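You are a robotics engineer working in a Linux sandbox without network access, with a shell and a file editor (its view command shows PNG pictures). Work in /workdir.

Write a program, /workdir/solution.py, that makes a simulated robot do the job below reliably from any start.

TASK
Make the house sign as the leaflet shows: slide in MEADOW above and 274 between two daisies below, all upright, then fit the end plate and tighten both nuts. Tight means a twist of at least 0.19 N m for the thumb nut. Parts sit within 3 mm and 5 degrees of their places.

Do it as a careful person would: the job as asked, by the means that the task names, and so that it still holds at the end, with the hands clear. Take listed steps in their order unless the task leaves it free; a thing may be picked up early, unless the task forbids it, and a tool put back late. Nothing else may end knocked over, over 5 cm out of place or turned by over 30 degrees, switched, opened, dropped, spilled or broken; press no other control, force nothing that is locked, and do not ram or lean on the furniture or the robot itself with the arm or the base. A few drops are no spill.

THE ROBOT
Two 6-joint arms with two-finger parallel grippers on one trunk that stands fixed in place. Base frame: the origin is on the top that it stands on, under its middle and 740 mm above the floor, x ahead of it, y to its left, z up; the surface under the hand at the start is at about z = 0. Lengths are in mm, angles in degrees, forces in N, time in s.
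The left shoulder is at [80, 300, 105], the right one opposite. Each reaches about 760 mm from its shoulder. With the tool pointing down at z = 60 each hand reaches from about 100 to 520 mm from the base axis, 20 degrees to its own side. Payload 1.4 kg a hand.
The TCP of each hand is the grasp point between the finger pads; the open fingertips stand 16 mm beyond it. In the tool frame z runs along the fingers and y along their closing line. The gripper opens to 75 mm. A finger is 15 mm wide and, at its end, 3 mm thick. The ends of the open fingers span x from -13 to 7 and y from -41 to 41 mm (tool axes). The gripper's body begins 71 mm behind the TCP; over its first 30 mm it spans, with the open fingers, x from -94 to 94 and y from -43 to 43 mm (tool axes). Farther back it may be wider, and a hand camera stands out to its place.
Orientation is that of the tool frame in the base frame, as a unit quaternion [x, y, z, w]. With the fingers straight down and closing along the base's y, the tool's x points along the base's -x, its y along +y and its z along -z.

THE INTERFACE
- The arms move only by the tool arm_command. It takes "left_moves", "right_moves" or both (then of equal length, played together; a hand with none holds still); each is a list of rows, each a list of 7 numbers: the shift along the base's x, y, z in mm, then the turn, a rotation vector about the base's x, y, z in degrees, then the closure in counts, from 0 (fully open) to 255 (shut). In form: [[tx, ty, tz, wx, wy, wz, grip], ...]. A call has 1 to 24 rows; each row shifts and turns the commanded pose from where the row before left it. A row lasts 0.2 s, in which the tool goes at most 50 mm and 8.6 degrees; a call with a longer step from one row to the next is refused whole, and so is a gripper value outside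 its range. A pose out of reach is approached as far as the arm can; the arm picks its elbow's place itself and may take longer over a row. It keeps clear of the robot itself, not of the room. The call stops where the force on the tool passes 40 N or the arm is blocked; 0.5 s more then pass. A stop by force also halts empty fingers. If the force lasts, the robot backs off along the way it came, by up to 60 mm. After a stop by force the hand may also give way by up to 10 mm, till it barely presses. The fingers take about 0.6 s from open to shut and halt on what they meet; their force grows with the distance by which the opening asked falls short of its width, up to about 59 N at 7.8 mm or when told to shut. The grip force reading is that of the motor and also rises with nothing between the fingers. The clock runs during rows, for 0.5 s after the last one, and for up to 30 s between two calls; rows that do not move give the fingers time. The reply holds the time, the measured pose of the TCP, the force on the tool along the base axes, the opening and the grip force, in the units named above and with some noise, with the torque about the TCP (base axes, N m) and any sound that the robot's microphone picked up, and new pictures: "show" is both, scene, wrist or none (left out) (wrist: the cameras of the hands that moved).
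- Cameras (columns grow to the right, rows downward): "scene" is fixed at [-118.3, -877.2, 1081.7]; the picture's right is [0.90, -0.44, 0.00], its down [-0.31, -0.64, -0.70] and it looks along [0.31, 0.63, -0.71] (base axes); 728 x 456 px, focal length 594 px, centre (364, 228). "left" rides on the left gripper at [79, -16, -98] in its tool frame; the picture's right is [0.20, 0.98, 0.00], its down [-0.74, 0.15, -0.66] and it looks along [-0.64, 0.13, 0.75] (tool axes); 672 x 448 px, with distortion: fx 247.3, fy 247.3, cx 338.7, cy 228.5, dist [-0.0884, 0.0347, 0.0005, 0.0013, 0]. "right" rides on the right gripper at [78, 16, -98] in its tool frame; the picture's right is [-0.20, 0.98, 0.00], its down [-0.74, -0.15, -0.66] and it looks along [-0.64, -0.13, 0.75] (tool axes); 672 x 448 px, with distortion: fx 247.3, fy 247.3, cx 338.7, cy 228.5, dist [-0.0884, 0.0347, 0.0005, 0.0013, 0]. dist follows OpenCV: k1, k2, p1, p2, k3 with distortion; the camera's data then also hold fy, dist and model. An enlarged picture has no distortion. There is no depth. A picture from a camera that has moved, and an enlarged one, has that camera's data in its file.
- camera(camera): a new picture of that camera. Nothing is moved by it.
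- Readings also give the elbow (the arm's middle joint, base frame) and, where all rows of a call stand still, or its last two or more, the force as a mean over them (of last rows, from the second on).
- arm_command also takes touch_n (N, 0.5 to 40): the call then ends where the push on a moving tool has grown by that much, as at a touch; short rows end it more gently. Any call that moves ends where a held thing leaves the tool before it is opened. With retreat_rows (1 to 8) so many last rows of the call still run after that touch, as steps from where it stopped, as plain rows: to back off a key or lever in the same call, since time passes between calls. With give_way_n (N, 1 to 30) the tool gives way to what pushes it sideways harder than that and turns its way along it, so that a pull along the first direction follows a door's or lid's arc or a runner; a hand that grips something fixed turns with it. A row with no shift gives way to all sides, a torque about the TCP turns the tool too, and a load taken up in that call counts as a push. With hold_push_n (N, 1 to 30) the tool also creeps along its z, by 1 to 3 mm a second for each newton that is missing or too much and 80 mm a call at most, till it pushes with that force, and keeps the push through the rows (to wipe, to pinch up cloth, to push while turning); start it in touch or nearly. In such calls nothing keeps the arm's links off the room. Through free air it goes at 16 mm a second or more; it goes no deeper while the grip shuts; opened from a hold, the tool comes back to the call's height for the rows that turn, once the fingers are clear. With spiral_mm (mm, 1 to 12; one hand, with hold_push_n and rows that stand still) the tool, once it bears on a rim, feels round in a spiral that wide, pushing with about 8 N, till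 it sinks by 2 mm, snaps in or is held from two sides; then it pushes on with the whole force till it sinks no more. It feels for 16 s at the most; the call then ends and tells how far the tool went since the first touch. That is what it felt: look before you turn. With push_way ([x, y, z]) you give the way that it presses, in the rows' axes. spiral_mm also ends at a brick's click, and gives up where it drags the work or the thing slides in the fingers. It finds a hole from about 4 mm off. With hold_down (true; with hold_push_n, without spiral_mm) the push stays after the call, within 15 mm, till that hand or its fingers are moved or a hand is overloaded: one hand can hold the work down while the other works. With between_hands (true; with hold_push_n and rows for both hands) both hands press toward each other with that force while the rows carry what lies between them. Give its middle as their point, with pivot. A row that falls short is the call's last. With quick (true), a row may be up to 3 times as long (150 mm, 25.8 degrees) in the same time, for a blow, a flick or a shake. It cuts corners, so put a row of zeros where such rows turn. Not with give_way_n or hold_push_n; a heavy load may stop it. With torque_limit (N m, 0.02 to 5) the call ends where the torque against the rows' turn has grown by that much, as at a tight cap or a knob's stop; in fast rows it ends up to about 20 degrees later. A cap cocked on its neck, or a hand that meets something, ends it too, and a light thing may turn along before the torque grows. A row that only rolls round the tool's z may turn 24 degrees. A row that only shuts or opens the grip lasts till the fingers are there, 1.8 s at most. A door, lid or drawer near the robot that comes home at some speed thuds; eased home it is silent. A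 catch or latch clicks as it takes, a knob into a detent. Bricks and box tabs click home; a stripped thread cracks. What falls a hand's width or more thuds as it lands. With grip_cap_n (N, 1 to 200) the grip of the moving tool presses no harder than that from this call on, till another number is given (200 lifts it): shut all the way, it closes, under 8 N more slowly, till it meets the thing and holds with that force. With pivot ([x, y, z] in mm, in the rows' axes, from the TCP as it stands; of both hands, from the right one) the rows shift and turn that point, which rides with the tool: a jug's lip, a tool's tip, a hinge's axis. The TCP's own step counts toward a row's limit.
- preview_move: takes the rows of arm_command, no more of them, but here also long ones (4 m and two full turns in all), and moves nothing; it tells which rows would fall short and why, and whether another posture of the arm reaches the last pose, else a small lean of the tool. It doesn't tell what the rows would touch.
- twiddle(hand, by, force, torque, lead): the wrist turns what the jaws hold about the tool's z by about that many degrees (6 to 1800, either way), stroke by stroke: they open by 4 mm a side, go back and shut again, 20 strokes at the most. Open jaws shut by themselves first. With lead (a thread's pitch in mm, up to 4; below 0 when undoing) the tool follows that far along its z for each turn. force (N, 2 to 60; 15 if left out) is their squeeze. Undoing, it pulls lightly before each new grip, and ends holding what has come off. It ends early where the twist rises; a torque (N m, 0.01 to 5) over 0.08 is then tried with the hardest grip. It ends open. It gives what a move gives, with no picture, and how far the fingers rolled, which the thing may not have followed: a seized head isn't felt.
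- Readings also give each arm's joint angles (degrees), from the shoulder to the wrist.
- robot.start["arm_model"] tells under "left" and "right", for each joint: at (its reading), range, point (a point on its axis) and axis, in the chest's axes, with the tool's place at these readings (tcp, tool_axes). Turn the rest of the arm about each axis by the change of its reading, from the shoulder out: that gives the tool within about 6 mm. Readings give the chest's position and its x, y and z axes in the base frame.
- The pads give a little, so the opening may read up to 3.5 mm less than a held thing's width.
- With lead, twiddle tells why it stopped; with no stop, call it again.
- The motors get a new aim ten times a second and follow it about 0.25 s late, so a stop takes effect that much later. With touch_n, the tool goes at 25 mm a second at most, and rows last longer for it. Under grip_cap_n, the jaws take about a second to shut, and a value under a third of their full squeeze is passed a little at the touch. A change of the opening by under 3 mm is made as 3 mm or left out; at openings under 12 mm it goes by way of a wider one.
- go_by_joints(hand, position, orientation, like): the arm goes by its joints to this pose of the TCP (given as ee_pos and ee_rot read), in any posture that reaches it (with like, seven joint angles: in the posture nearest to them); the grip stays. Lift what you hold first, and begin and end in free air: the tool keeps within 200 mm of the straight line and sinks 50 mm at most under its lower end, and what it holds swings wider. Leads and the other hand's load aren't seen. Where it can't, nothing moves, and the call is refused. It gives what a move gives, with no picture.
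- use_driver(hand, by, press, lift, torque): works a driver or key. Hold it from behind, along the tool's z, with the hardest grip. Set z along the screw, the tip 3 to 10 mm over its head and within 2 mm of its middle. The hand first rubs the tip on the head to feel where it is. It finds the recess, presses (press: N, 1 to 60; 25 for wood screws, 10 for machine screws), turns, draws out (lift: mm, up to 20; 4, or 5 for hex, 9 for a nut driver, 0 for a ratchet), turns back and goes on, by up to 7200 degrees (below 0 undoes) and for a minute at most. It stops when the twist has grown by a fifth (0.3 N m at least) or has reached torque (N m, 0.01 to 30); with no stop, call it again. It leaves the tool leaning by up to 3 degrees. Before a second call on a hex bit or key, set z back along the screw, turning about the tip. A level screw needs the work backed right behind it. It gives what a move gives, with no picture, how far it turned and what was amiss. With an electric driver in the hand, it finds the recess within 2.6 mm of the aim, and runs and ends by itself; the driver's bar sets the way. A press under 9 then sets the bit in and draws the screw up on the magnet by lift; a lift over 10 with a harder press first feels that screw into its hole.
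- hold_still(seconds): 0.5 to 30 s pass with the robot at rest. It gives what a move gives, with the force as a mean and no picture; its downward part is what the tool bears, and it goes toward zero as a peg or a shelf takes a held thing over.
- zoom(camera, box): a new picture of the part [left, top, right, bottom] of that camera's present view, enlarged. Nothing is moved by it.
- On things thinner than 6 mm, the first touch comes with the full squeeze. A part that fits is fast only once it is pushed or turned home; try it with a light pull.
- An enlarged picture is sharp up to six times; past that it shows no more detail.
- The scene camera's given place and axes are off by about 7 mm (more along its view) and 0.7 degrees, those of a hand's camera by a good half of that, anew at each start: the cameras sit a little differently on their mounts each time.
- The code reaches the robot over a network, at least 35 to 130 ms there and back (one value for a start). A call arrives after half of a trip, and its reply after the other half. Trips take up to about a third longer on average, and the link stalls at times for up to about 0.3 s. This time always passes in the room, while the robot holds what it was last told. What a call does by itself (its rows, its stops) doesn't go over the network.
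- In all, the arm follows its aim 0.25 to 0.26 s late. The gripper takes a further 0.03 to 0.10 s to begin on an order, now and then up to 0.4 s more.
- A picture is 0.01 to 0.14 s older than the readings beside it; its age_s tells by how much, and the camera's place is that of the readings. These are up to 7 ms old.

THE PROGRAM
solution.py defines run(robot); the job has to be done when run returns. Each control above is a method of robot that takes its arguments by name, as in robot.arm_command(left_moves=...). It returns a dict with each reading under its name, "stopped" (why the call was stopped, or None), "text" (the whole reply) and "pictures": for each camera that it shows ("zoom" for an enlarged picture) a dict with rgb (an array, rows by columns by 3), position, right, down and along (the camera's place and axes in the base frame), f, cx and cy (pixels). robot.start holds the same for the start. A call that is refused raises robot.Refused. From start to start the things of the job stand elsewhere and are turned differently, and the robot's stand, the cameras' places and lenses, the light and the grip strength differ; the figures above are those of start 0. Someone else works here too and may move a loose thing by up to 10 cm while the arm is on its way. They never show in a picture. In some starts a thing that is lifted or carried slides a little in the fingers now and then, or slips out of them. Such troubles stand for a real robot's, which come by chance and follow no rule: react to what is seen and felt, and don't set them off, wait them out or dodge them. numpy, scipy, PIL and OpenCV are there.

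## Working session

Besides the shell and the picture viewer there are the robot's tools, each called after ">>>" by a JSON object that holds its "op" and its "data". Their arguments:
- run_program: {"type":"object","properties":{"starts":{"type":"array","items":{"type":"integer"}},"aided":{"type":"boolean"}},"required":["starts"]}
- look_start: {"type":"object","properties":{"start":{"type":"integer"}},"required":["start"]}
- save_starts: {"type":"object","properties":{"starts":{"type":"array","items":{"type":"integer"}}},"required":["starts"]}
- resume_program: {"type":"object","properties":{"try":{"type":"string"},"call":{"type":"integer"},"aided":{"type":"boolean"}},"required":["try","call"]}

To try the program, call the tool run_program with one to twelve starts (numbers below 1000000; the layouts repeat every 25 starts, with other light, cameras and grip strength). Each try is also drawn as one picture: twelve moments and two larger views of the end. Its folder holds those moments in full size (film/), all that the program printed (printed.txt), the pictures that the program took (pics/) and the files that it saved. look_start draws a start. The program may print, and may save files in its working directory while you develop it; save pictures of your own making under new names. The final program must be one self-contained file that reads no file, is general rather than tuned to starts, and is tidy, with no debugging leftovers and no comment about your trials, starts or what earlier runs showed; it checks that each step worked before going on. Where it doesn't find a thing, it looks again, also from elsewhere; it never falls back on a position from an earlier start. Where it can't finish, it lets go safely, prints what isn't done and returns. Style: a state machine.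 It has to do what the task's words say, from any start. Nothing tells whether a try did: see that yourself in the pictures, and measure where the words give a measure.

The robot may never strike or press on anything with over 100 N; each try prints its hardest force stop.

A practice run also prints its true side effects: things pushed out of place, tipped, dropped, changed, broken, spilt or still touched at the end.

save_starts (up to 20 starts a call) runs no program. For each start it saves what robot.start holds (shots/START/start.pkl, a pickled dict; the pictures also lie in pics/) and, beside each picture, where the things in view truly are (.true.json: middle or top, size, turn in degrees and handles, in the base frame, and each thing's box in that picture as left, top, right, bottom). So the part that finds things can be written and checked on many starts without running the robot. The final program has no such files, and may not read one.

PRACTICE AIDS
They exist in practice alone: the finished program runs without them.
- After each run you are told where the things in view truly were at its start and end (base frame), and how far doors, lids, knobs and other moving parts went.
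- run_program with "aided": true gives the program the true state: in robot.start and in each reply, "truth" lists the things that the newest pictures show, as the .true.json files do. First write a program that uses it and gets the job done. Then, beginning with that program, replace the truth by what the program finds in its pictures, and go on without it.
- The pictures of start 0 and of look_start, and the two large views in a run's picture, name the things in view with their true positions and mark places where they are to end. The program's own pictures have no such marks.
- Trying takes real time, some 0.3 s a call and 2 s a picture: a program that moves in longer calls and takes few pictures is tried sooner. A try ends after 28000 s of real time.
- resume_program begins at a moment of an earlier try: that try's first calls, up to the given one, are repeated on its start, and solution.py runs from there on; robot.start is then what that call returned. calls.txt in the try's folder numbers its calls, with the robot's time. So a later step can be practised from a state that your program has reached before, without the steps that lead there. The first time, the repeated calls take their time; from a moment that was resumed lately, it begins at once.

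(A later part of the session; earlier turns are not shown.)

```bash
cd /workdir; python build.py; wc -l solution.py; grep -n "note\|# dev\|open(\|pickle" solution.py; awk 'length>135{print FILENAME": "FNR": "length}' solution.py; python -c "import solution; print('ok')"; cat src/g_plan.py | sed -n '/def touching/,/def tipping/p'; sed -n '/def rise/,/def lower/p' src/h_work.py
```

```text
2426 solution.py
solution.py: 1590: 137
ok
    def touching(self, mark, arm, gap):
        """The least effort of setting a fingertip on a thing's top and the grip for it, by a random search that narrows."""
        shape, hand, chance = SHAPES[mark.label], hand_points(gap), np.random.default_rng(0)
        draws = chance.uniform(-1, 1, (16000, 5))
        for spread in 0.3 * 0.8 ** np.arange(14):
            headings, leans, rolls = (draws[:, :3] * (180, 25, 120) + (0, 35, 0)).T
            spots, slants = draws[:, 3:] * (shape.half - 8), upright(headings, leans) @ turn(2, rolls)
            tops = np.max([high[2] * (np.abs(spots) < high[:2] + 3).all(1) for _, high in shape.boxes], 0)
            holds = shift(*spots.T, tops) @ slants @ shift(-2, np.sign(slants[:, 2, 1]) * (gap / 2 + 1), -TIP)
            headroom = apply(mark.pose @ holds, hand[hand[:, 2] < -30])[..., 2].min(1)
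            cost = self.effort(arm, mark.pose @ holds, gap, 10, 4) + self.crowding(mark.pose @ holds, gap, mark) + leans / 30
            cost += length(spots - (12 - shape.half.min()) * turn(2, headings)[:, :2, 0]) / 15 + gap / 40
            cost += np.where(headroom > 0, np.clip(22 - headroom, 0, None) / 3, np.inf)
            sideways = np.degrees(np.arctan(np.abs(slants[:, 2, 1] / slants[:, 2, 2])))
            cost += 2 * np.clip(np.minimum(leans - SLICK_LEANS[0], SLICK_LEANS[1] - sideways), 0, 6)
            steps = np.linspace(0, spread, 25)[:, None, None] * chance.normal(size=(25, 20, 5))
            draws = np.clip(draws[cost.argsort()[:20]] + steps, -1, 1).reshape(-1, 5)
        grip = Grip(arm, mark.label, 0, 0)
        grip.hold, grip.gap = holds[cost.argmin()], gap
        note("touch", arm.name, gap, cost.min(), *(v[cost.argmin()] for v in (wrap(headings + yaw_of(mark.pose)), leans, rolls, spots, headroom)))
        return cost.min(), grip

    def choose_drag(self, mark):
        """For a thing too far off or too cramped to grip well: a fingertip on its top, and a pull that frees it.

        A pull is a list of shifts: it comes down through the air, goes across the fingers and curves to their back."""
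        arms, shape, choices = self.world.arms, SHAPES[mark.label], grips(self.world.arms, mark.label)
        taking = self.taking(choices, mark.pose, mark).min()
        if taking < 5:
            return None
        cost, grip = min((self.touching(mark, arm, gap) for arm in arms for gap in (14, OPEN)), key=lambda plan: plan[0])
        if not cost < taking:
            return None
        tool, (bearings, spans) = mark.pose @ grip.hold, grid(range(-105, 106, 7), range(40, 221, 20)).T
        back, ways = turn(2, np.degrees(np.arctan2(-tool[1, 2], -tool[0, 2]))), turn(2, bearings)[:, :3, 0]
        leads = apply(back, 40 * ways + TRAVEL * Z)
        descent = sum(self.effort(grip.arm, shift(*share * leads.T) @ tool, grip.gap, 0, 4) for share in (0.3, 0.6, 1))
        pulls = apply(back, np.linspace(0, 1, 31)[:, None, None] ** (2, 1, 1) * spans[:, None] * ways)
        curves_and_chords = np.concatenate([pulls[4::4], np.linspace(0, pulls[-1], 9)[1:]])
        trails = shift(*np.moveaxis(curves_and_chords, -1, 0)) @ mark.pose
        dragging = self.effort(grip.arm, trails @ grip.hold, grip.gap, 10, 8)
        cost = np.minimum(self.taking(choices, trails[-1], mark).min(0), dragging[-1] + apart(trails[-1], shift(*grip.arm.base)) / 60)
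        cost += spans / 120 + (bearings / 100) ** 2 + dragging.max(0)
        cost += self.crowding(shift(z=-8) @ trails @ grip.hold, grip.gap, mark).max(0)
        cost += 3 * self.world.room.intrusion(apply(trails, shape.hull(8))).max(0)
        for other in self.world.marks:
            met = inside(other, trails, length(shape.half)) & (other is not mark)
            cost += 6 * (met.mean(0) + met[-1])
        if not np.isfinite(cost.min() + descent.min()):
            return None
        return grip, np.vstack([leads[(descent + (bearings / 200) ** 2).argmin()], pulls[:, cost.argmin()]])

    def tipping(self, T):
    def rise(self, arm):
        """Up, until the fingertips and their load are clear of all the parts; a stretched arm draws in as it goes."""
        tool, shares = arm.tool(), np.linspace(0, 1, 6)[1:, None]
        lift = TRAVEL - apply(tool, np.vstack([hand_points(arm.gap), self.load(arm)]))[:, 2].min()
        inward = -np.clip((50 - arm.q[2]) / 30, 0, 0.5) * turn(2, arm.q[0])[:3, 0]
        path = arm.solve(shift(*(lift * shares * (Z + shares * inward)).T) @ tool)
        if lift > 3 and not np.isnan(path).all():
            arm.follow(path[~np.isnan(path[:, 0])], free=False)

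    def lower(self, tool, pace):
```

>>> {"op": "run_program", "data": {"starts": [262,254,260,270,261]}}

```text
start 262: the program ran to its end; ended at 982 s after 734 calls; force stops 0; side effects: none; picture: runs/053_start262/film.png
truly, at the start (base frame, mm): slate sign frame middle [401.0, 136.0, 19.0], turned 84.0 degrees; letter m tile middle [213.0, 79.0, 4.0], turned 95.0 degrees; letter e tile middle [632.0, 69.0, 4.0], turned -33.0 degrees; letter a tile middle [633.0, -87.0, 4.0], turned 91.0 degrees; letter d tile middle [352.0, -97.0, 4.0], turned 130.0 degrees; letter o tile middle [742.0, 140.0, 4.0], turned -119.0 degrees; letter w tile middle [128.0, -47.0, 4.0], turned 152.0 degrees; daisy tile middle [757.0, 14.0, 4.0], turned -79.0 degrees; number two tile middle [79.0, 110.0, 4.0], turned 56.0 degrees; number seven tile middle [722.0, -302.0, 4.0], turned 116.0 degrees; number four tile middle [138.0, -210.0, 4.0], turned 65.0 degrees; daisy tile middle [218.0, -20.0, 4.0], turned 147.0 degrees; end plate middle [390.0, -192.0, 10.0], turned -89.0 degrees; thumb nut middle [543.0, -172.0, 7.0], turned -128.0 degrees; thumb nut middle [263.0, -190.0, 7.0], turned 142.0 degrees; leaflet middle [433.0, -348.0, 133.0], turned 179.0 degrees
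truly, at the end (base frame, mm): slate sign frame middle [401.0, 136.0, 19.0], turned 84.0 degrees; letter m tile middle [359.0, 52.0, 18.0], turned 84.0 degrees; letter e tile middle [363.0, 86.0, 18.0], turned 84.0 degrees; letter a tile middle [366.0, 121.0, 18.0], turned 84.0 degrees; letter d tile middle [370.0, 155.0, 18.0], turned 84.0 degrees; letter o tile middle [373.0, 190.0, 18.0], turned 84.0 degrees; letter w tile middle [377.0, 225.0, 18.0], turned 84.0 degrees; daisy tile middle [757.0, 14.0, 4.0], turned -79.0 degrees; number two tile middle [441.0, 204.0, 18.0], turned 85.0 degrees; number seven tile middle [722.0, -302.0, 4.0], turned 116.0 degrees; number four tile middle [138.0, -210.0, 4.0], turned 65.0 degrees; daisy tile middle [437.0, 162.0, 18.0], turned 85.0 degrees; end plate middle [393.0, -182.0, 10.0], turned -98.0 degrees; thumb nut middle [543.0, -172.0, 7.0], turned -128.0 degrees; thumb nut middle [268.0, -174.0, 7.0], turned 147.0 degrees; leaflet middle [457.0, -329.0, 133.0], turned 173.0 degrees
Stopped, since the 7 tile is not found. Not in place: the 7 tile, the 4 tile, the daisy tile, the end plate, a thumb nut, a thumb nut

start 254: the program ran to its end; ended at 1229 s after 879 calls; force stops 0; side effects: none; picture: runs/053_start254/film.png
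truly, at the start (base frame, mm): slate sign frame middle [254.0, 320.0, 19.0], turned -109.0 degrees; letter m tile middle [468.0, 90.0, 4.0], turned -159.0 degrees; letter e tile middle [133.0, 567.0, 4.0], turned 162.0 degrees; letter a tile middle [436.0, 707.0, 4.0], turned 75.0 degrees; letter d tile middle [496.0, 13.0, 4.0], turned -100.0 degrees; letter o tile middle [211.0, 596.0, 4.0], turned -30.0 degrees; letter w tile middle [287.0, 59.0, 4.0], turned 43.0 degrees; daisy tile middle [549.0, 674.0, 4.0], turned 78.0 degrees; number two tile middle [370.0, -15.0, 4.0], turned 151.0 degrees; number seven tile middle [457.0, 599.0, 4.0], turned 97.0 degrees; number four tile middle [177.0, 59.0, 4.0], turned -115.0 degrees; daisy tile middle [522.0, -87.0, 4.0], turned -134.0 degrees; end plate middle [470.0, 293.0, 10.0], turned -13.0 degrees; thumb nut middle [445.0, 480.0, 7.0], turned 46.0 degrees; thumb nut middle [494.0, 158.0, 7.0], turned 158.0 degrees; sun picture tile middle [368.0, -267.0, 5.0], turned 2.0 degrees
truly, at the end (base frame, mm): slate sign frame middle [254.0, 321.0, 19.0], turned -109.0 degrees; letter m tile middle [314.0, 393.0, 18.0], turned -109.0 degrees; letter e tile middle [302.0, 360.0, 18.0], turned -109.0 degrees; letter a tile middle [291.0, 327.0, 18.0], turned -109.0 degrees; letter d tile middle [279.0, 295.0, 18.0], turned -109.0 degrees; letter o tile middle [268.0, 262.0, 18.0], turned -109.0 degrees; letter w tile middle [256.0, 229.0, 18.0], turned -109.0 degrees; daisy tile middle [195.0, 253.0, 18.0], turned -110.0 degrees; number two tile middle [237.0, 372.0, 18.0], turned -110.0 degrees; number seven tile middle [223.0, 332.0, 18.0], turned -110.0 degrees; number four tile middle [209.0, 293.0, 18.0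], turned -110.0 degrees; daisy tile middle [251.0, 411.0, 18.0], turned -110.0 degrees; end plate middle [211.0, 196.0, 28.0], turned -109.0 degrees; thumb nut middle [274.0, 175.0, 32.0], turned 97.0 degrees; thumb nut middle [147.0, 219.0, 32.0], turned -133.0 degrees; pennant picture tile middle [274.0, -455.0, 5.0], turned -94.0 degrees
The sign is assembled and both nuts are tight.

start 260: the program ran to its end; ended at 1122 s after 752 calls; force stops 0; side effects: none; picture: runs/053_start260/film.png
truly, at the start (base frame, mm): slate sign frame middle [219.0, 528.0, 19.0], turned -176.0 degrees; letter m tile middle [425.0, 267.0, 4.0], turned 151.0 degrees; letter e tile middle [451.0, 716.0, 4.0], turned -88.0 degrees; letter a tile middle [146.0, 673.0, 4.0], turned -179.0 degrees; letter d tile middle [306.0, 364.0, 4.0], turned -58.0 degrees; letter o tile middle [97.0, 750.0, 4.0], turned 66.0 degrees; letter w tile middle [130.0, 46.0, 4.0], turned -90.0 degrees; daisy tile middle [299.0, 698.0, 4.0], turned 170.0 degrees; number two tile middle [389.0, 117.0, 4.0], turned 38.0 degrees; number seven tile middle [545.0, 721.0, 4.0], turned 85.0 degrees; number four tile middle [199.0, 113.0, 4.0], turned 31.0 degrees; daisy tile middle [143.0, 202.0, 4.0], turned -21.0 degrees; end plate middle [460.0, 444.0, 10.0], turned 0.0 degrees; thumb nut middle [425.0, 606.0, 7.0], turned -49.0 degrees; thumb nut middle [455.0, 169.0, 7.0], turned -180.0 degrees; starfish picture tile middle [368.0, -261.0, 5.0], turned -93.0 degrees
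truly, at the end (base frame, mm): slate sign frame middle [218.0, 529.0, 19.0], turned -176.0 degrees; letter m tile middle [308.0, 502.0, 18.0], turned -176.0 degrees; letter e tile middle [274.0, 499.0, 18.0], turned -176.0 degrees; letter a tile middle [239.0, 497.0, 18.0], turned -176.0 degrees; letter d tile middle [204.0, 495.0, 18.0], turned -176.0 degrees; letter o tile middle [169.0, 492.0, 18.0], turned -176.0 degrees; letter w tile middle [135.0, 490.0, 18.0], turned -176.0 degrees; daisy tile middle [301.0, 568.0, 18.0], turned -176.0 degrees; number two tile middle [259.0, 565.0, 18.0], turned -176.0 degrees; number seven tile middle [217.0, 562.0, 18.0], turned -176.0 degrees; number four tile middle [176.0, 559.0, 18.0], turned -176.0 degrees; daisy tile middle [134.0, 556.0, 18.0], turned -176.0 degrees; end plate middle [87.0, 521.0, 28.0], turned 4.0 degrees; thumb nut middle [83.0, 587.0, 32.0], turned -27.0 degrees; thumb nut middle [92.0, 453.0, 32.0], turned -59.0 degrees; lighthouse picture tile middle [368.0, -355.0, 5.0], turned -4.0 degrees
The sign is assembled and both nuts are tight.

start 270: the program ran to its end; ended at 1106 s after 738 calls; force stops 0; side effects: none; picture: runs/053_start270/film.png
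truly, at the start (base frame, mm): slate sign frame middle [324.0, 310.0, 19.0], turned -90.0 degrees; letter m tile middle [421.0, -42.0, 4.0], turned -64.0 degrees; letter e tile middle [64.0, 517.0, 4.0], turned 0.0 degrees; letter a tile middle [620.0, 601.0, 4.0], turned -136.0 degrees; letter d tile middle [473.0, 119.0, 4.0], turned 25.0 degrees; letter o tile middle [181.0, 269.0, 4.0], turned -63.0 degrees; letter w tile middle [360.0, 26.0, 4.0], turned 82.0 degrees; daisy tile middle [288.0, 700.0, 4.0], turned 33.0 degrees; number two tile middle [92.0, 128.0, 4.0], turned -54.0 degrees; number seven tile middle [442.0, 606.0, 4.0], turned -165.0 degrees; number four tile middle [640.0, 3.0, 4.0], turned -48.0 degrees; daisy tile middle [267.0, 22.0, 4.0], turned 50.0 degrees; end plate middle [481.0, 331.0, 10.0], turned 8.0 degrees; thumb nut middle [467.0, 533.0, 7.0], turned -18.0 degrees; thumb nut middle [461.0, 204.0, 7.0], turned 179.0 degrees; sun picture tile middle [368.0, -267.0, 5.0], turned 2.0 degrees
truly, at the end (base frame, mm): slate sign frame middle [325.0, 310.0, 19.0], turned -90.0 degrees; letter m tile middle [357.0, 398.0, 18.0], turned -90.0 degrees; letter e tile middle [358.0, 364.0, 18.0], turned -90.0 degrees; letter a tile middle [358.0, 329.0, 18.0], turned -90.0 degrees; letter d tile middle [358.0, 294.0, 18.0], turned -90.0 degrees; letter o tile middle [358.0, 259.0, 18.0], turned -90.0 degrees; letter w tile middle [359.0, 224.0, 18.0], turned -90.0 degrees; daisy tile middle [291.0, 395.0, 18.0], turned -90.0 degrees; number two tile middle [291.0, 353.0, 18.0], turned -90.0 degrees; number seven tile middle [292.0, 311.0, 18.0], turned -90.0 degrees; number four tile middle [292.0, 269.0, 18.0], turned -90.0 degrees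; daisy tile middle [293.0, 227.0, 18.0], turned -90.0 degrees; end plate middle [326.0, 178.0, 28.0], turned 90.0 degrees; thumb nut middle [259.0, 179.0, 32.0], turned 81.0 degrees; thumb nut middle [393.0, 179.0, 32.0], turned -38.0 degrees; starfish picture tile middle [368.0, -361.0, 5.0], turned -93.0 degrees
The sign is assembled and both nuts are tight.

start 261: the program ran to its end; ended at 1313 s after 768 calls; force stops 0; side effects: none; picture: runs/053_start261/film.png
truly, at the start (base frame, mm): slate sign frame middle [337.0, 339.0, 19.0], turned -86.0 degrees; letter m tile middle [229.0, 131.0, 4.0], turned -76.0 degrees; letter e tile middle [143.0, 359.0, 4.0], turned 11.0 degrees; letter a tile middle [459.0, 660.0, 4.0], turned -39.0 degrees; letter d tile middle [155.0, 278.0, 4.0], turned 176.0 degrees; letter o tile middle [247.0, 648.0, 4.0], turned -155.0 degrees; letter w tile middle [400.0, 68.0, 4.0], turned 36.0 degrees; daisy tile middle [562.0, 613.0, 4.0], turned -112.0 degrees; number two tile middle [205.0, -62.0, 4.0], turned -68.0 degrees; number seven tile middle [459.0, 562.0, 4.0], turned -81.0 degrees; number four tile middle [627.0, -56.0, 4.0], turned 132.0 degrees; daisy tile middle [344.0, -33.0, 4.0], turned 152.0 degrees; end plate middle [477.0, 347.0, 10.0], turned -5.0 degrees; thumb nut middle [503.0, 482.0, 7.0], turned 58.0 degrees; thumb nut middle [460.0, 142.0, 7.0], turned -113.0 degrees; sun picture tile middle [368.0, -267.0, 5.0], turned 2.0 degrees
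truly, at the end (base frame, mm): slate sign frame middle [337.0, 339.0, 19.0], turned -86.0 degrees; letter m tile middle [364.0, 430.0, 18.0], turned -86.0 degrees; letter e tile middle [367.0, 395.0, 18.0], turned -86.0 degrees; letter a tile middle [369.0, 360.0, 18.0], turned -86.0 degrees; letter d tile middle [372.0, 326.0, 18.0], turned -86.0 degrees; letter o tile middle [374.0, 291.0, 18.0], turned -86.0 degrees; letter w tile middle [376.0, 256.0, 18.0], turned -86.0 degrees; daisy tile middle [310.0, 255.0, 18.0], turned -86.0 degrees; number two tile middle [301.0, 380.0, 18.0], turned -86.0 degrees; number seven tile middle [305.0, 338.0, 18.0], turned -86.0 degrees; number four tile middle [308.0, 296.0, 18.0], turned -86.0 degrees; daisy tile middle [298.0, 421.0, 18.0], turned -86.0 degrees; end plate middle [347.0, 208.0, 28.0], turned -86.0 degrees; thumb nut middle [280.0, 204.0, 32.0], turned 164.0 degrees; thumb nut middle [414.0, 214.0, 32.0], turned 52.0 degrees; pennant picture tile middle [274.0, -455.0, 5.0], turned -94.0 degrees
The sign is assembled and both nuts are tight.
```

```bash
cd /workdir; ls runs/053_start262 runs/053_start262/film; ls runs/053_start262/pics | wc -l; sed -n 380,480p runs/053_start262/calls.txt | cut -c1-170
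```

```text
runs/053_start262:
calls.txt
film
film.png
pics
printed.txt
solution.py

runs/053_start262/film:
00_0s.png
01_25s.png
02_102s.png
03_129s.png
04_185s.png
05_236s.png
06_327s.png
07_409s.png
08_564s.png
09_702s.png
10_909s.png
11_982s.png
686
380 558.5 s zoom
381 558.8 s zoom
382 560.0 s arm_command
383 561.2 s arm_command
384 562.4 s arm_command
385 563.6 s arm_command
386 564.8 s arm_command
387 566.0 s arm_command
388 567.2 s arm_command
389 568.4 s arm_command
390 569.6 s arm_command
391 571.2 s arm_command
392 572.8 s arm_command
393 572.9 s zoom
394 573.1 s zoom
395 578.0 s arm_command
396 583.4 s arm_command
397 584.4 s arm_command
398 584.5 s zoom
399 586.4 s arm_command
400 588.2 s arm_command
401 590.0 s arm_command
402 592.3 s arm_command
403 597.3 s go_by_joints
404 598.7 s arm_command
405 598.8 s zoom
406 601.2 s arm_command
407 605.3 s go_by_joints
408 610.9 s arm_command
409 613.2 s arm_command
410 613.3 s zoom
411 615.1 s arm_command
412 616.7 s arm_command
413 618.3 s arm_command
414 619.9 s arm_command
415 621.5 s arm_command
416 625.8 s arm_command
417 630.3 s go_by_joints
418 635.8 s arm_command
419 638.2 s arm_command
420 638.3 s zoom
421 640.0 s arm_command
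422 645.5 s arm_command
423 646.7 s arm_command
424 646.8 s zoom
425 647.4 s zoom
426 647.7 s zoom
427 648.0 s zoom
428 648.3 s zoom
429 650.8 s arm_command
430 650.9 s zoom
431 651.4 s zoom
432 651.7 s zoom
433 652.0 s zoom
434 652.1 s zoom
435 655.3 s arm_command
436 655.4 s zoom
437 656.1 s zoom
438 656.4 s zoom
439 657.0 s zoom
440 657.2 s zoom
441 661.5 s arm_command
442 661.5 s zoom
443 662.2 s zoom
444 662.6 s zoom
445 663.0 s zoom
446 663.4 s zoom
447 665.6 s arm_command
448 665.7 s zoom
449 666.1 s zoom
450 666.3 s zoom
451 666.6 s zoom
452 666.8 s zoom
453 671.1 s arm_command
454 671.2 s zoom
455 671.7 s zoom
456 672.0 s zoom
457 672.4 s zoom
458 672.7 s zoom
459 676.6 s arm_command
460 679.8 s arm_command
461 681.0 s arm_command
462 681.1 s zoom
463 681.9 s zoom
464 682.4 s zoom
465 682.8 s zoom
466 683.2 s zoom
467 687.0 s arm_command
468 688.9 s arm_command
469 688.9 s zoom
470 689.9 s zoom
471 690.4 s zoom
472 690.8 s zoom
473 691.4 s zoom
474 693.6 s arm_command
475 696.7 s arm_command
476 696.8 s zoom
477 697.7 s zoom
478 698.2 s zoom
479 698.4 s zoom
480 699.1 s zoom
```

View /workdir/runs/053_start262/film.png

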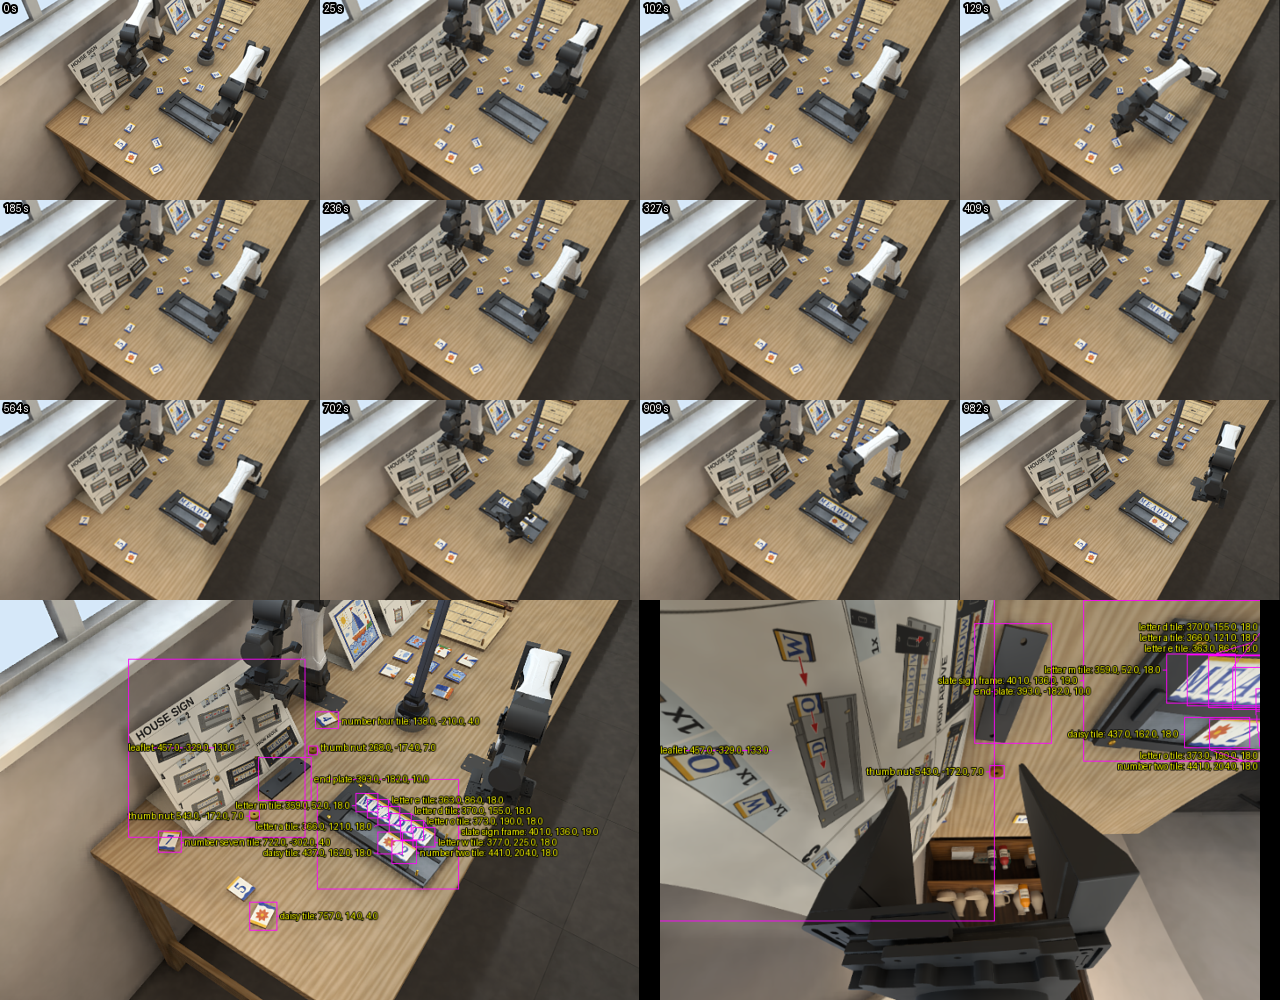

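```bash
cd /workdir; cp solution.py tmp/final_053.py; echo '{}' > dev/cfg.json; python build.py dev/tail.py; cat src/g_plan.py | sed -n '1,/def touching/p'
```

```text
# ---------------------------------------------------------------- planning

TRAVEL = 54.0
LEANS = (-30, -15, 0, 15, 30, 41)
SLICK_LEANS = (38, 48)  # between these, a fingertip bears on its smooth edge; a firm press tilts it further
REGRASP, MOST_HAZARD = 3.0, 22.0
PAD, NO_LOAD = np.array([0, 0, 12.0]), np.zeros((0, 3))
NUT_GAP, NUT_TIPS, ARC_STEP = 39.0, RAIL_TOP + PLATE_THICK + 4, 7.5
TIPPED = shift(z=NUT_RADIUS - 1) @ turn(1, 78) @ shift(z=-7)
HAND_BULK = np.vstack([grid((-94, -55, -15, 14), (-43, 0, 43), (-71,)), grid((-94, -44, 6), (-43, 43), (-110,)),
                       grid((55, 97), (-32, 32), (-80, -118)), grid((-84, -4), (-40, 40), (-165, -225))])

LINK_BULK = {2: grid((-28,), (-33, 33), (100, 170, 245)), 3: np.vstack([grid((-36, 36), (-36, 36), (0, 74)), (-88, 0, 76)])}

# The robot keeps balls (middle, radius) on a moving arm out of capsules (two ends, radius) around the rest of it.
FINGER_BALLS = np.array([(-2, 0, 8, 2), (2, 8, -30, 1), (-31, 3, -25, 6), (-81, 14, -62, 9), (-7, 12, -62, 11)])
PALM_BALLS = np.array([(-79, 23, -75, 13), (-39, 6, -86, 29), (-5, 33, -75, 2)])
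CAMERA_BALLS = np.array([(89, -17, -113, 6), (86, -28, -109, 1), (37, -12, -108, 2), (-46, 0, -142, 24)])
LINK_BALLS = {2: np.array([(-60, 0, 130, 29)]), 3: np.array([(-59, 0, 76, 31), (21, 0, 53, 25), (-7, 0, 10, 44)])}
MAST = ((-11, 0, 6, 5, 0, 26, 58), (-5, 0, 33, -1, 0, 81, 41), (3, 0, 84, -117, 0, 426, 27))
FOOT = ((-1, 92, -62, -1, -92, -62, 32), (21, 84, -61, 21, -84, -61, 31))
LIMBS = {0: (15, 23, -4, 15, -23, -4, 43), 1: (9, 0, -5, -16, 0, 262, 46), 2: (-55, 0, 0, -60, 0, 260, 60),
         6: (-20, 0, -200, 0, 0, -60, 130)}


def hand_points(gap):
    racks = grid((-92,), np.linspace(-1, 1, 5) * (gap / 2 + 22), (-49,))
    return np.vstack([finger_hull(1, gap), finger_hull(-1, gap), racks, HAND_BULK])


def clearance(arm, links, others, gap):
    """Least distance between an arm and the rest of the robot, from the poses of both arms' links."""
    half = np.vstack([FINGER_BALLS + (0, gap / 2, 0, 0), PALM_BALLS])
    groups = {6: np.vstack([half, half * (1, -1, 1, 1), CAMERA_BALLS * (1, arm.side, 1, 1)]), **LINK_BALLS}
    middles = np.concatenate([apply(links[k], balls[:, :3]) for k, balls in groups.items()], -2)
    radii = np.concatenate([balls[:, 3] for balls in groups.values()])

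    def distance(T, capsule, count=None):
        start, end = np.split(apply(T, np.reshape(capsule[:6], (2, 3))), 2, -2)
        offsets, axis = middles[..., :count, :] - start, end - start
        along = np.clip(offsets @ np.swapaxes(axis, -1, -2) / length(axis)[..., None] ** 2, 0, 1)
        return (length(offsets - along * axis) - radii[:count]).min(-1) - capsule[6]
    feet = [shift(*np.reshape(chain[0], (-1, 4, 4))[0, :3, 3]) for chain in (links, others)]
    return np.min([distance(np.eye(4), capsule) for capsule in MAST]
                  + [distance(T, capsule) for T in feet for capsule in FOOT]
                  + [distance(others[k], capsule) for k, capsule in LIMBS.items()]
                  + [distance(links[k], LIMBS[k], len(groups[6])) for k in (0, 1)], 0)


def hover(T):
    """The pose raised so that it can be carried over all the parts."""
    return shift(z=max(TRAVEL - T[2, 3], 28)) @ T


def cheapest(plans):
    """Of plans that begin with their effort, the rest of the easiest one."""
    effort, *rest = min(plans, key=lambda plan: plan[0])
    if not np.isfinite(effort):
        raise Setback("a thing lies out of reach")
    return rest


class Step:
    """One part of the job: where it is laid in the frame, and where it ends."""

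    def __init__(self, label, laid, final=None, last=False):
        self.label, self.laid, self.final, self.last = label, laid, laid if final is None else final, last

    def __str__(self):
        return {"plate": "the end plate", "nut": "a thumb nut"}.get(self.label, f"the {self.label} tile")

    def on_track(self, T):
        """Whether a pose in the frame lies on the way from where the thing is laid to where it ends."""
        nearest = np.clip(T[:3, 3], *np.sort([self.laid[:3, 3], self.final[:3, 3]], 0))
        turned = wrap(yaw_of(T), SYMMETRY.get(self.label, 360))
        return (np.abs(T[:3, 3] - nearest) < (9, 5, 6)).all() and abs(turned) < 8 and tilt_of(T) < 9


def leaflet_steps():
    steps = []
    for y, row in ((CHANNEL_Y, "MEADOW"), (-CHANNEL_Y, ("daisy", "2", "7", "4", "daisy"))):
        for k, label in enumerate(row):
            final = shift(WIDTHS[label] * (k + 0.5) - CHANNEL_END, y, FLOOR)
            steps.append(Step(label, shift(CHANNEL_END + 4.7 + WIDTHS[label] / 2, y, FLOOR), final, k == len(row) - 1))
    steps.append(Step("plate", shift(STUD_X, 0, RAIL_TOP)))
    return steps + [Step("nut", shift(STUD_X, y, STUD_TOP), shift(STUD_X, y, RAIL_TOP + PLATE_THICK))
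                    for y in (STUD_Y, -STUD_Y)]


class Grip:
    """A way for one arm to hold a thing: `hold` is the tool's pose in the thing's frame.

    The steepest lean is for reaching far; it takes the thing by its near end."""

    def __init__(self, arm, label, side, lean):
        self.arm, self.label, self.lean, self.steep, self.tries = arm, label, lean, lean > 30, 0
        across = side % 180 == 90
        sizes = {"nut": (2 * NUT_RADIUS, 0), "plate": (14, 50)}.get(label) or (WIDTHS[label], TILE_LENGTH)
        self.width, extent = sizes if across or label == "nut" else sizes[::-1]
        self.gap = min(self.width + 16, OPEN)
        off_centre = self.steep * max(extent / 2 - 13, 0)
        self.hold = turn(2, side) @ shift(-off_centre) @ upright(0, lean) @ shift(*-PAD)
        self.level = {"nut": 4.5, "plate": PLATE_THICK + 2.5}.get(label, 2.0)
        self.hold[2, 3] += self.level - self.tips()
        self.fits_frame = (across or label == "nut") and -15 <= lean <= 30
        self.cost = 0.6 * (lean / 30) ** 2 + 0.5 * (lean < -15)

    def tips(self):
        """Height of the fingertips over the thing's underside."""
        return apply(self.hold, finger_hull(1, self.width))[:, 2].min()

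    def holds(self):
        """Whether the shut fingers stand as far apart as the thing is wide."""
        return -5 < self.arm.gap - self.width < 2


class Pusher(Grip):
    """The shut fingers behind a tile: `hold` is the tool's pose from the foot of the tile's rear edge."""

    def __init__(self, arm, side, lean):
        super().__init__(arm, "M", side, lean)
        self.width = self.gap = 0
        sections = np.vstack([finger_hull(1, 0), finger_hull(-1, 0)]).reshape(2, -1, 4, 3)
        ends = apply(self.hold, np.linspace(sections[:, 0], sections[:, 1], 17).reshape(-1, 3))
        low = ends[ends[:, 2] < TILE_THICK - 1]
        front = low[low[:, 0] < low[:, 0].min() + 0.5].mean(0)
        self.hold = shift(-front[0], -front[1], 1) @ self.hold
        overhang = front[0] - ends[ends[:, 2] < TILE_THICK + 7, 0].min()
        self.fits_frame = overhang < 6
        self.cost += 0.2 * overhang + 0.6 * (side % 180 != 90)


def grips(arms, label):
    sides = {"nut": range(0, 360, 30), "plate": (90, 270)}.get(label, range(0, 360, 90))
    return [Grip(arm, label, side, lean) for arm in arms for side in sides for lean in LEANS]


class Planner:
    """Chooses grips, places to put a thing down for a new grip, views, and ways through the air."""

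    def __init__(self, world):
        self.world, self.shunned, self.parks = world, [], {}

    def hazard(self, arm, q, gap, load=NO_LOAD):
        """How badly the arm crowds the room and the robot itself, both as the motors read it and as it truly is."""
        other = next(other for other in self.world.arms if other is not arm)
        links, park, room = arm.links(q), self.parks.get(other, other.q), self.world.room
        free = np.minimum(clearance(arm, arm.chain(q), other.chain(park), gap), clearance(arm, links, other.links(park), gap) + 10)
        cost = (np.clip(12 - free, 0, None) / 3) ** 2
        if room:
            hand = apply(links[-1], np.vstack([hand_points(gap), load]))
            limbs = [apply(links[k], bulk) for k, bulk in LINK_BULK.items()]
            cost += 0.3 * room.intrusion(hand) + (room.collision(np.concatenate([hand, *limbs], -2)) / 18) ** 2
        return cost

    def effort(self, arm, tools, gap, lift=TRAVEL, caution=1):
        """How awkward it is to work at tool poses and `lift` mm over them; infinite out of reach."""
        q = arm.solve(np.stack([tools, shift(z=lift) @ tools]))
        slack = np.minimum(q - JOINT_LOW, JOINT_HIGH - q).min(0)
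        cost = 2 * (np.clip(1 - slack / (10, 10, 12, 4, 10, 12), 0, None) ** 2).sum(-1) + 0.3 * (q[0, ..., 5] / 116) ** 2
        folded, stretched = np.clip(-10 - q[..., 1].min(0), 0, None), np.clip(42 - q[..., 2].min(0), 0, None)
        cost = np.array(cost + 0.05 * folded + (stretched / 6) ** 2)
        reached = ~np.isnan(cost)
        if reached.any():
            hazard = self.hazard(arm, q[:, reached], gap).max(0)
            cost[reached] += np.where(hazard < MOST_HAZARD, caution * hazard, np.inf)
        for who, T in self.shunned:
            alike = (apart(tools, T) < 45) & (np.abs(tools - T)[..., :3, :3].max((-1, -2)) < 0.2)
            cost += 4 * alike * (who is arm)
        return np.where(np.isnan(cost), np.inf, cost)

    def crowding(self, tools, gap, mark):
        """How deep the hand would reach into the other things, with a margin that grows away from the fingertips."""
        hand, depth = hand_points(gap), np.zeros(np.shape(tools)[:-2])
        hand = hand[apply(tools, hand)[..., 2].reshape(-1, len(hand)).min(0) < STUD_TOP]
        margins = (4 + 0.2 * (TIP - hand[:, 2]))[:, None, None] * (1, 1, 0)
        for other in self.world.marks:
            near = inside(other, tools, 130)
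            if other is not mark and near.any():
                local, boxes = apply(inv(other.pose) @ tools[near], hand)[..., None, :], SHAPES[other.label].boxes
                within = np.minimum(local - boxes[:, 0] + 99 * Z, boxes[:, 1] - local) + margins
                depth[near] += within.min(-1).max((-1, -2), initial=0)
        return depth

    # -- taking and laying

    def spots(self, label, own):
        """Poses on the bare table where a thing can be put down with room for the fingers."""
        half, others = SHAPES[label].half, (mark for mark in self.world.marks if mark is not own)
        leeway = distance_to(np.any([~self.world.room.bare, *(footprint(m.pose, SHAPES[m.label].half) for m in others)], 0))
        spine = grid((0,), np.linspace(-1, 1, 5) * (half[1] - half[0]), (0,))
        places, kept = shift(*grid(np.arange(100, 700, 25), np.arange(-700, 701, 25)).T), []
        for yaw in np.arange(0, SYMMETRY.get(label, 360), 30):
            free = (leeway[cells(apply(places @ turn(2, yaw), spine))] > 1.4 * half[0] + 24).all(1)
            while free.any():
                kept.append(places[free.argmax()] @ turn(2, yaw))
                free &= apart(places, kept[-1]) > 60
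        return np.reshape(kept, (-1, 4, 4))

    def at_frame(self, grip, places):
        """Effort of working with a grip at poses in the frame; over a nut the hand should be upright, its camera on the frame's side."""
        tools = places @ grip.hold
        cost = self.effort(grip.arm, self.world.frame.pose @ tools, min(grip.gap, grip.width + 12), TRAVEL - FLOOR) + grip.cost
        if grip.label == "nut":
            cost += (length((tools @ shift(-60))[..., :2, 3] - (100, 0)) / 80) ** 2 + abs(grip.lean) / 4
        return cost if grip.fits_frame else cost + np.inf

    def laying(self, step, grip):
        """Effort of laying the thing in the frame with a grip, and the best pose for it there."""
        turns = {"nut": np.arange(0, 360, 30), "plate": (0, 180)}.get(step.label, (0,))
        places = step.laid @ turn(2, np.array(turns))
        cost = self.at_frame(grip, places)
        return cost.min(), places[cost.argmin()]

    def relays(self, step, choices, direct, own):
        """Places for a new grip, the effort that remains from each, and that which remains with each grip."""
        spots = self.spots(step.label, own)
        table = self.taking(choices, spots, own) + [[2 * grip.steep] for grip in choices]
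        onward = direct
        for _ in range(3):
            rest = REGRASP + (table + onward[:, None]).min(0)
            onward = np.minimum(direct, (table + rest).min(1, initial=np.inf))
        return spots, rest, onward

    def taking(self, choices, places, own, lift=TRAVEL):
        """Effort of taking a thing at places with each of some grips; `own` is its mark."""
        return np.array([self.effort(grip.arm, places @ grip.hold, grip.gap, lift) + grip.cost
                         + 0.8 * self.crowding(places @ grip.hold, grip.gap, own) for grip in choices])

    def choose_grip(self, step, mark):
        """The best grip on a thing where it lies, and the whole effort of the step with it."""
        choices = grips(self.world.arms, step.label)
        for grip in choices:
            grip.gap -= 6 * isinstance(mark, Perch)
        taking = self.taking(choices, mark.pose, mark, hover(mark.pose)[2, 3] - mark.pose[2, 3])
        onward = np.array([self.laying(step, grip)[0] for grip in choices])
        if (taking + onward).min() > taking.min() + onward.min() + REGRASP:
            onward = self.relays(step, choices, onward, mark)[2]
        return choices[(taking + onward).argmin()], (taking + onward).min()

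    def choose_place(self, step, grip):
        """Where to take a held thing: (True, pose in the frame) or (False, pose on the table)."""
        choices = grips(self.world.arms, step.label)
        direct = np.array([self.laying(step, choice)[0] for choice in choices])
        cost, place = self.laying(step, grip)
        if cost < direct.min() + REGRASP:
            return True, place
        spots, rest, _ = self.relays(step, choices, direct, None)
        here = self.taking([grip], spots, None)[0] + apart(spots, grip.arm.tool()) / 600
        total = here + np.minimum(rest, 1000)
        if not np.isfinite(min(cost, total.min(initial=np.inf))):
            raise Setback(f"there is no place to take {step} to")
        return (True, place) if cost <= total.min(initial=np.inf) else (False, spots[total.argmin()])

    def touching(self, mark, arm, gap):
```

>>> {"op": "run_program", "data": {"starts": [262,287,312,337,362]}}

```text
start 262: the program ran to its end; ended at 1584 s after 1014 calls; force stops 0; side effects: none; picture: runs/054_start262/film.png
truly, at the start (base frame, mm): slate sign frame middle [401.0, 136.0, 19.0], turned 84.0 degrees; letter m tile middle [213.0, 79.0, 4.0], turned 95.0 degrees; letter e tile middle [632.0, 69.0, 4.0], turned -33.0 degrees; letter a tile middle [633.0, -87.0, 4.0], turned 91.0 degrees; letter d tile middle [352.0, -97.0, 4.0], turned 130.0 degrees; letter o tile middle [742.0, 140.0, 4.0], turned -119.0 degrees; letter w tile middle [128.0, -47.0, 4.0], turned 152.0 degrees; daisy tile middle [757.0, 14.0, 4.0], turned -79.0 degrees; number two tile middle [79.0, 110.0, 4.0], turned 56.0 degrees; number seven tile middle [722.0, -302.0, 4.0], turned 116.0 degrees; number four tile middle [138.0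, -210.0, 4.0], turned 65.0 degrees; daisy tile middle [218.0, -20.0, 4.0], turned 147.0 degrees; end plate middle [390.0, -192.0, 10.0], turned -89.0 degrees; thumb nut middle [543.0, -172.0, 7.0], turned -128.0 degrees; thumb nut middle [263.0, -190.0, 7.0], turned 142.0 degrees; leaflet middle [433.0, -348.0, 133.0], turned 179.0 degrees
truly, at the end (base frame, mm): slate sign frame middle [339.0, 180.0, 19.0], turned 55.0 degrees; letter m tile middle [261.0, 127.0, 18.0], turned 55.0 degrees; letter e tile middle [281.0, 155.0, 18.0], turned 55.0 degrees; letter a tile middle [302.0, 184.0, 18.0], turned 55.0 degrees; letter d tile middle [322.0, 212.0, 18.0], turned 55.0 degrees; letter o tile middle [342.0, 241.0, 18.0], turned 55.0 degrees; letter w tile middle [361.0, 269.0, 18.0], turned 55.0 degrees; daisy tile middle [414.0, 229.0, 18.0], turned 55.0 degrees; number two tile middle [341.0, 127.0, 18.0], turned 55.0 degrees; number seven tile middle [365.0, 161.0, 18.0], turned 55.0 degrees; number four tile middle [389.0, 195.0, 18.0], turned 55.0 degrees; daisy tile middle [318.0, 92.0, 18.0], turned 55.0 degrees; end plate middle [414.0, 289.0, 28.0], turned -125.0 degrees; thumb nut middle [469.0, 249.0, 32.0], turned 1.0 degrees; thumb nut middle [359.0, 326.0, 32.0], turned -88.0 degrees; leaflet middle [355.0, -330.0, 133.0], turned -173.0 degrees
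The sign is assembled and both nuts are tight.

start 287: the program ran to its end; ended at 1686 s after 1024 calls; force stops 0; side effects: none; picture: runs/054_start287/film.png
truly, at the start (base frame, mm): slate sign frame middle [401.0, 136.0, 19.0], turned 84.0 degrees; letter m tile middle [213.0, 79.0, 4.0], turned 95.0 degrees; letter e tile middle [632.0, 69.0, 4.0], turned -33.0 degrees; letter a tile middle [633.0, -87.0, 4.0], turned 91.0 degrees; letter d tile middle [352.0, -97.0, 4.0], turned 130.0 degrees; letter o tile middle [742.0, 140.0, 4.0], turned -119.0 degrees; letter w tile middle [128.0, -47.0, 4.0], turned 152.0 degrees; daisy tile middle [757.0, 14.0, 4.0], turned -79.0 degrees; number two tile middle [79.0, 110.0, 4.0], turned 56.0 degrees; number seven tile middle [722.0, -302.0, 4.0], turned 116.0 degrees; number four tile middle [138.0, -210.0, 4.0], turned 65.0 degrees; daisy tile middle [218.0, -20.0, 4.0], turned 147.0 degrees; end plate middle [390.0, -192.0, 10.0], turned -89.0 degrees; thumb nut middle [543.0, -172.0, 7.0], turned -128.0 degrees; thumb nut middle [263.0, -190.0, 7.0], turned 142.0 degrees; leaflet middle [433.0, -350.0, 133.0], turned 179.0 degrees
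truly, at the end (base frame, mm): slate sign frame middle [401.0, 136.0, 19.0], turned 84.0 degrees; letter m tile middle [358.0, 52.0, 18.0], turned 84.0 degrees; letter e tile middle [362.0, 86.0, 18.0], turned 84.0 degrees; letter a tile middle [366.0, 121.0, 18.0], turned 84.0 degrees; letter d tile middle [370.0, 155.0, 18.0], turned 84.0 degrees; letter o tile middle [373.0, 190.0, 18.0], turned 84.0 degrees; letter w tile middle [377.0, 225.0, 18.0], turned 84.0 degrees; daisy tile middle [443.0, 214.0, 18.0], turned 84.0 degrees; number two tile middle [430.0, 89.0, 18.0], turned 84.0 degrees; number seven tile middle [434.0, 131.0, 18.0], turned 84.0 degrees; number four tile middle [439.0, 173.0, 18.0], turned 84.0 degrees; daisy tile middle [425.0, 48.0, 18.0], turned 84.0 degrees; end plate middle [416.0, 267.0, 28.0], turned -96.0 degrees; thumb nut middle [481.0, 259.0, 32.0], turned -91.0 degrees; thumb nut middle [348.0, 273.0, 32.0], turned 74.0 degrees; leaflet middle [438.0, -351.0, 133.0], turned 179.0 degrees
The sign is assembled and both nuts are tight.

start 312: the program ran to its end; ended at 721 s after 471 calls; force stops 0; side effects: none; picture: runs/054_start312/film.png
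truly, at the start (base frame, mm): slate sign frame middle [401.0, 136.0, 19.0], turned 84.0 degrees; letter m tile middle [213.0, 79.0, 4.0], turned 95.0 degrees; letter e tile middle [632.0, 69.0, 4.0], turned -33.0 degrees; letter a tile middle [633.0, -87.0, 4.0], turned 91.0 degrees; letter d tile middle [352.0, -97.0, 4.0], turned 130.0 degrees; letter o tile middle [742.0, 140.0, 4.0], turned -119.0 degrees; letter w tile middle [128.0, -47.0, 4.0], turned 152.0 degrees; daisy tile middle [757.0, 14.0, 4.0], turned -79.0 degrees; number two tile middle [79.0, 110.0, 4.0], turned 56.0 degrees; number seven tile middle [722.0, -302.0, 4.0], turned 116.0 degrees; number four tile middle [138.0, -210.0, 4.0], turned 65.0 degrees; daisy tile middle [218.0, -20.0, 4.0], turned 147.0 degrees; end plate middle [390.0, -192.0, 10.0], turned -89.0 degrees; thumb nut middle [543.0, -172.0, 7.0], turned -128.0 degrees; thumb nut middle [263.0, -190.0, 7.0], turned 142.0 degrees; leaflet middle [433.0, -350.0, 133.0], turned 179.0 degrees
truly, at the end (base frame, mm): slate sign frame middle [401.0, 136.0, 19.0], turned 84.0 degrees; letter m tile middle [359.0, 51.0, 18.0], turned 84.0 degrees; letter e tile middle [363.0, 86.0, 18.0], turned 84.0 degrees; letter a tile middle [366.0, 121.0, 18.0], turned 84.0 degrees; letter d tile middle [369.0, 155.0, 18.0], turned 84.0 degrees; letter o tile middle [373.0, 190.0, 18.0], turned 84.0 degrees; letter w tile middle [377.0, 225.0, 18.0], turned 84.0 degrees; daisy tile middle [757.0, 14.0, 4.0], turned -79.0 degrees; number two tile middle [442.0, 204.0, 18.0], turned 84.0 degrees; number seven tile middle [722.0, -302.0, 4.0], turned 116.0 degrees; number four tile middle [138.0, -210.0, 4.0], turned 65.0 degrees; daisy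 tile middle [437.0, 162.0, 18.0], turned 84.0 degrees; end plate middle [390.0, -192.0, 10.0], turned -89.0 degrees; thumb nut middle [543.0, -172.0, 7.0], turned -128.0 degrees; thumb nut middle [263.0, -190.0, 7.0], turned 142.0 degrees; leaflet middle [433.0, -350.0, 133.0], turned 179.0 degrees
Stopped, since the 7 tile is out of reach. Not in place: the 7 tile, the 4 tile, the daisy tile, the end plate, a thumb nut, a thumb nut

start 337: the program ran to its end; ended at 1500 s after 946 calls; force stops 0; side effects: none; picture: runs/054_start337/film.png
truly, at the start (base frame, mm): slate sign frame middle [401.0, 136.0, 19.0], turned 84.0 degrees; letter m tile middle [213.0, 79.0, 4.0], turned 95.0 degrees; letter e tile middle [632.0, 69.0, 4.0], turned -33.0 degrees; letter a tile middle [633.0, -87.0, 4.0], turned 91.0 degrees; letter d tile middle [352.0, -97.0, 4.0], turned 130.0 degrees; letter o tile middle [742.0, 140.0, 4.0], turned -119.0 degrees; letter w tile middle [128.0, -47.0, 4.0], turned 152.0 degrees; daisy tile middle [757.0, 14.0, 4.0], turned -79.0 degrees; number two tile middle [79.0, 110.0, 4.0], turned 56.0 degrees; number seven tile middle [722.0, -302.0, 4.0], turned 116.0 degrees; number four tile middle [138.0, -210.0, 4.0], turned 65.0 degrees; daisy tile middle [218.0, -20.0, 4.0], turned 147.0 degrees; end plate middle [390.0, -192.0, 10.0], turned -89.0 degrees; thumb nut middle [543.0, -172.0, 7.0], turned -128.0 degrees; thumb nut middle [263.0, -190.0, 7.0], turned 142.0 degrees; leaflet middle [434.0, -350.0, 133.0], turned 180.0 degrees
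truly, at the end (base frame, mm): slate sign frame middle [401.0, 136.0, 19.0], turned 84.0 degrees; letter m tile middle [359.0, 52.0, 18.0], turned 84.0 degrees; letter e tile middle [363.0, 86.0, 18.0], turned 84.0 degrees; letter a tile middle [366.0, 121.0, 18.0], turned 84.0 degrees; letter d tile middle [370.0, 156.0, 18.0], turned 84.0 degrees; letter o tile middle [374.0, 190.0, 18.0], turned 84.0 degrees; letter w tile middle [378.0, 225.0, 18.0], turned 84.0 degrees; daisy tile middle [443.0, 214.0, 18.0], turned 84.0 degrees; number two tile middle [429.0, 90.0, 18.0], turned 84.0 degrees; number seven tile middle [434.0, 131.0, 18.0], turned 84.0 degrees; number four tile middle [439.0, 173.0, 18.0], turned 84.0 degrees; daisy tile middle [425.0, 48.0, 18.0], turned 84.0 degrees; end plate middle [415.0, 267.0, 28.0], turned 84.0 degrees; thumb nut middle [348.0, 273.0, 32.0], turned -167.0 degrees; thumb nut middle [482.0, 259.0, 32.0], turned 78.0 degrees; leaflet middle [434.0, -350.0, 133.0], turned 180.0 degrees
The sign is assembled and both nuts are tight.

start 362: the program ran to its end; ended at 1444 s after 885 calls; force stops 0; side effects: none; picture: runs/054_start362/film.png
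truly, at the start (base frame, mm): slate sign frame middle [401.0, 136.0, 19.0], turned 84.0 degrees; letter m tile middle [213.0, 79.0, 4.0], turned 95.0 degrees; letter e tile middle [632.0, 69.0, 4.0], turned -33.0 degrees; letter a tile middle [633.0, -87.0, 4.0], turned 91.0 degrees; letter d tile middle [352.0, -97.0, 4.0], turned 130.0 degrees; letter o tile middle [742.0, 140.0, 4.0], turned -119.0 degrees; letter w tile middle [128.0, -47.0, 4.0], turned 152.0 degrees; daisy tile middle [757.0, 14.0, 4.0], turned -79.0 degrees; number two tile middle [79.0, 110.0, 4.0], turned 56.0 degrees; number seven tile middle [722.0, -302.0, 4.0], turned 116.0 degrees; number four tile middle [138.0, -210.0, 4.0], turned 65.0 degrees; daisy tile middle [218.0, -20.0, 4.0], turned 147.0 degrees; end plate middle [390.0, -192.0, 10.0], turned -89.0 degrees; thumb nut middle [543.0, -172.0, 7.0], turned -128.0 degrees; thumb nut middle [263.0, -190.0, 7.0], turned 142.0 degrees; leaflet middle [433.0, -350.0, 133.0], turned 179.0 degrees
truly, at the end (base frame, mm): slate sign frame middle [401.0, 136.0, 19.0], turned 84.0 degrees; letter m tile middle [359.0, 51.0, 18.0], turned 84.0 degrees; letter e tile middle [362.0, 86.0, 18.0], turned 84.0 degrees; letter a tile middle [366.0, 121.0, 18.0], turned 84.0 degrees; letter d tile middle [369.0, 155.0, 18.0], turned 84.0 degrees; letter o tile middle [374.0, 190.0, 18.0], turned 84.0 degrees; letter w tile middle [376.0, 225.0, 18.0], turned 84.0 degrees; daisy tile middle [443.0, 214.0, 18.0], turned 84.0 degrees; number two tile middle [430.0, 90.0, 18.0], turned 84.0 degrees; number seven tile middle [434.0, 131.0, 18.0], turned 84.0 degrees; number four tile middle [438.0, 173.0, 18.0], turned 84.0 degrees; daisy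 tile middle [425.0, 48.0, 18.0], turned 84.0 degrees; end plate middle [414.0, 267.0, 28.0], turned 84.0 degrees; thumb nut middle [481.0, 259.0, 32.0], turned 137.0 degrees; thumb nut middle [348.0, 273.0, 32.0], turned -79.0 degrees; leaflet middle [433.0, -350.0, 133.0], turned 179.0 degrees
The sign is assembled and both nuts are tight.
```

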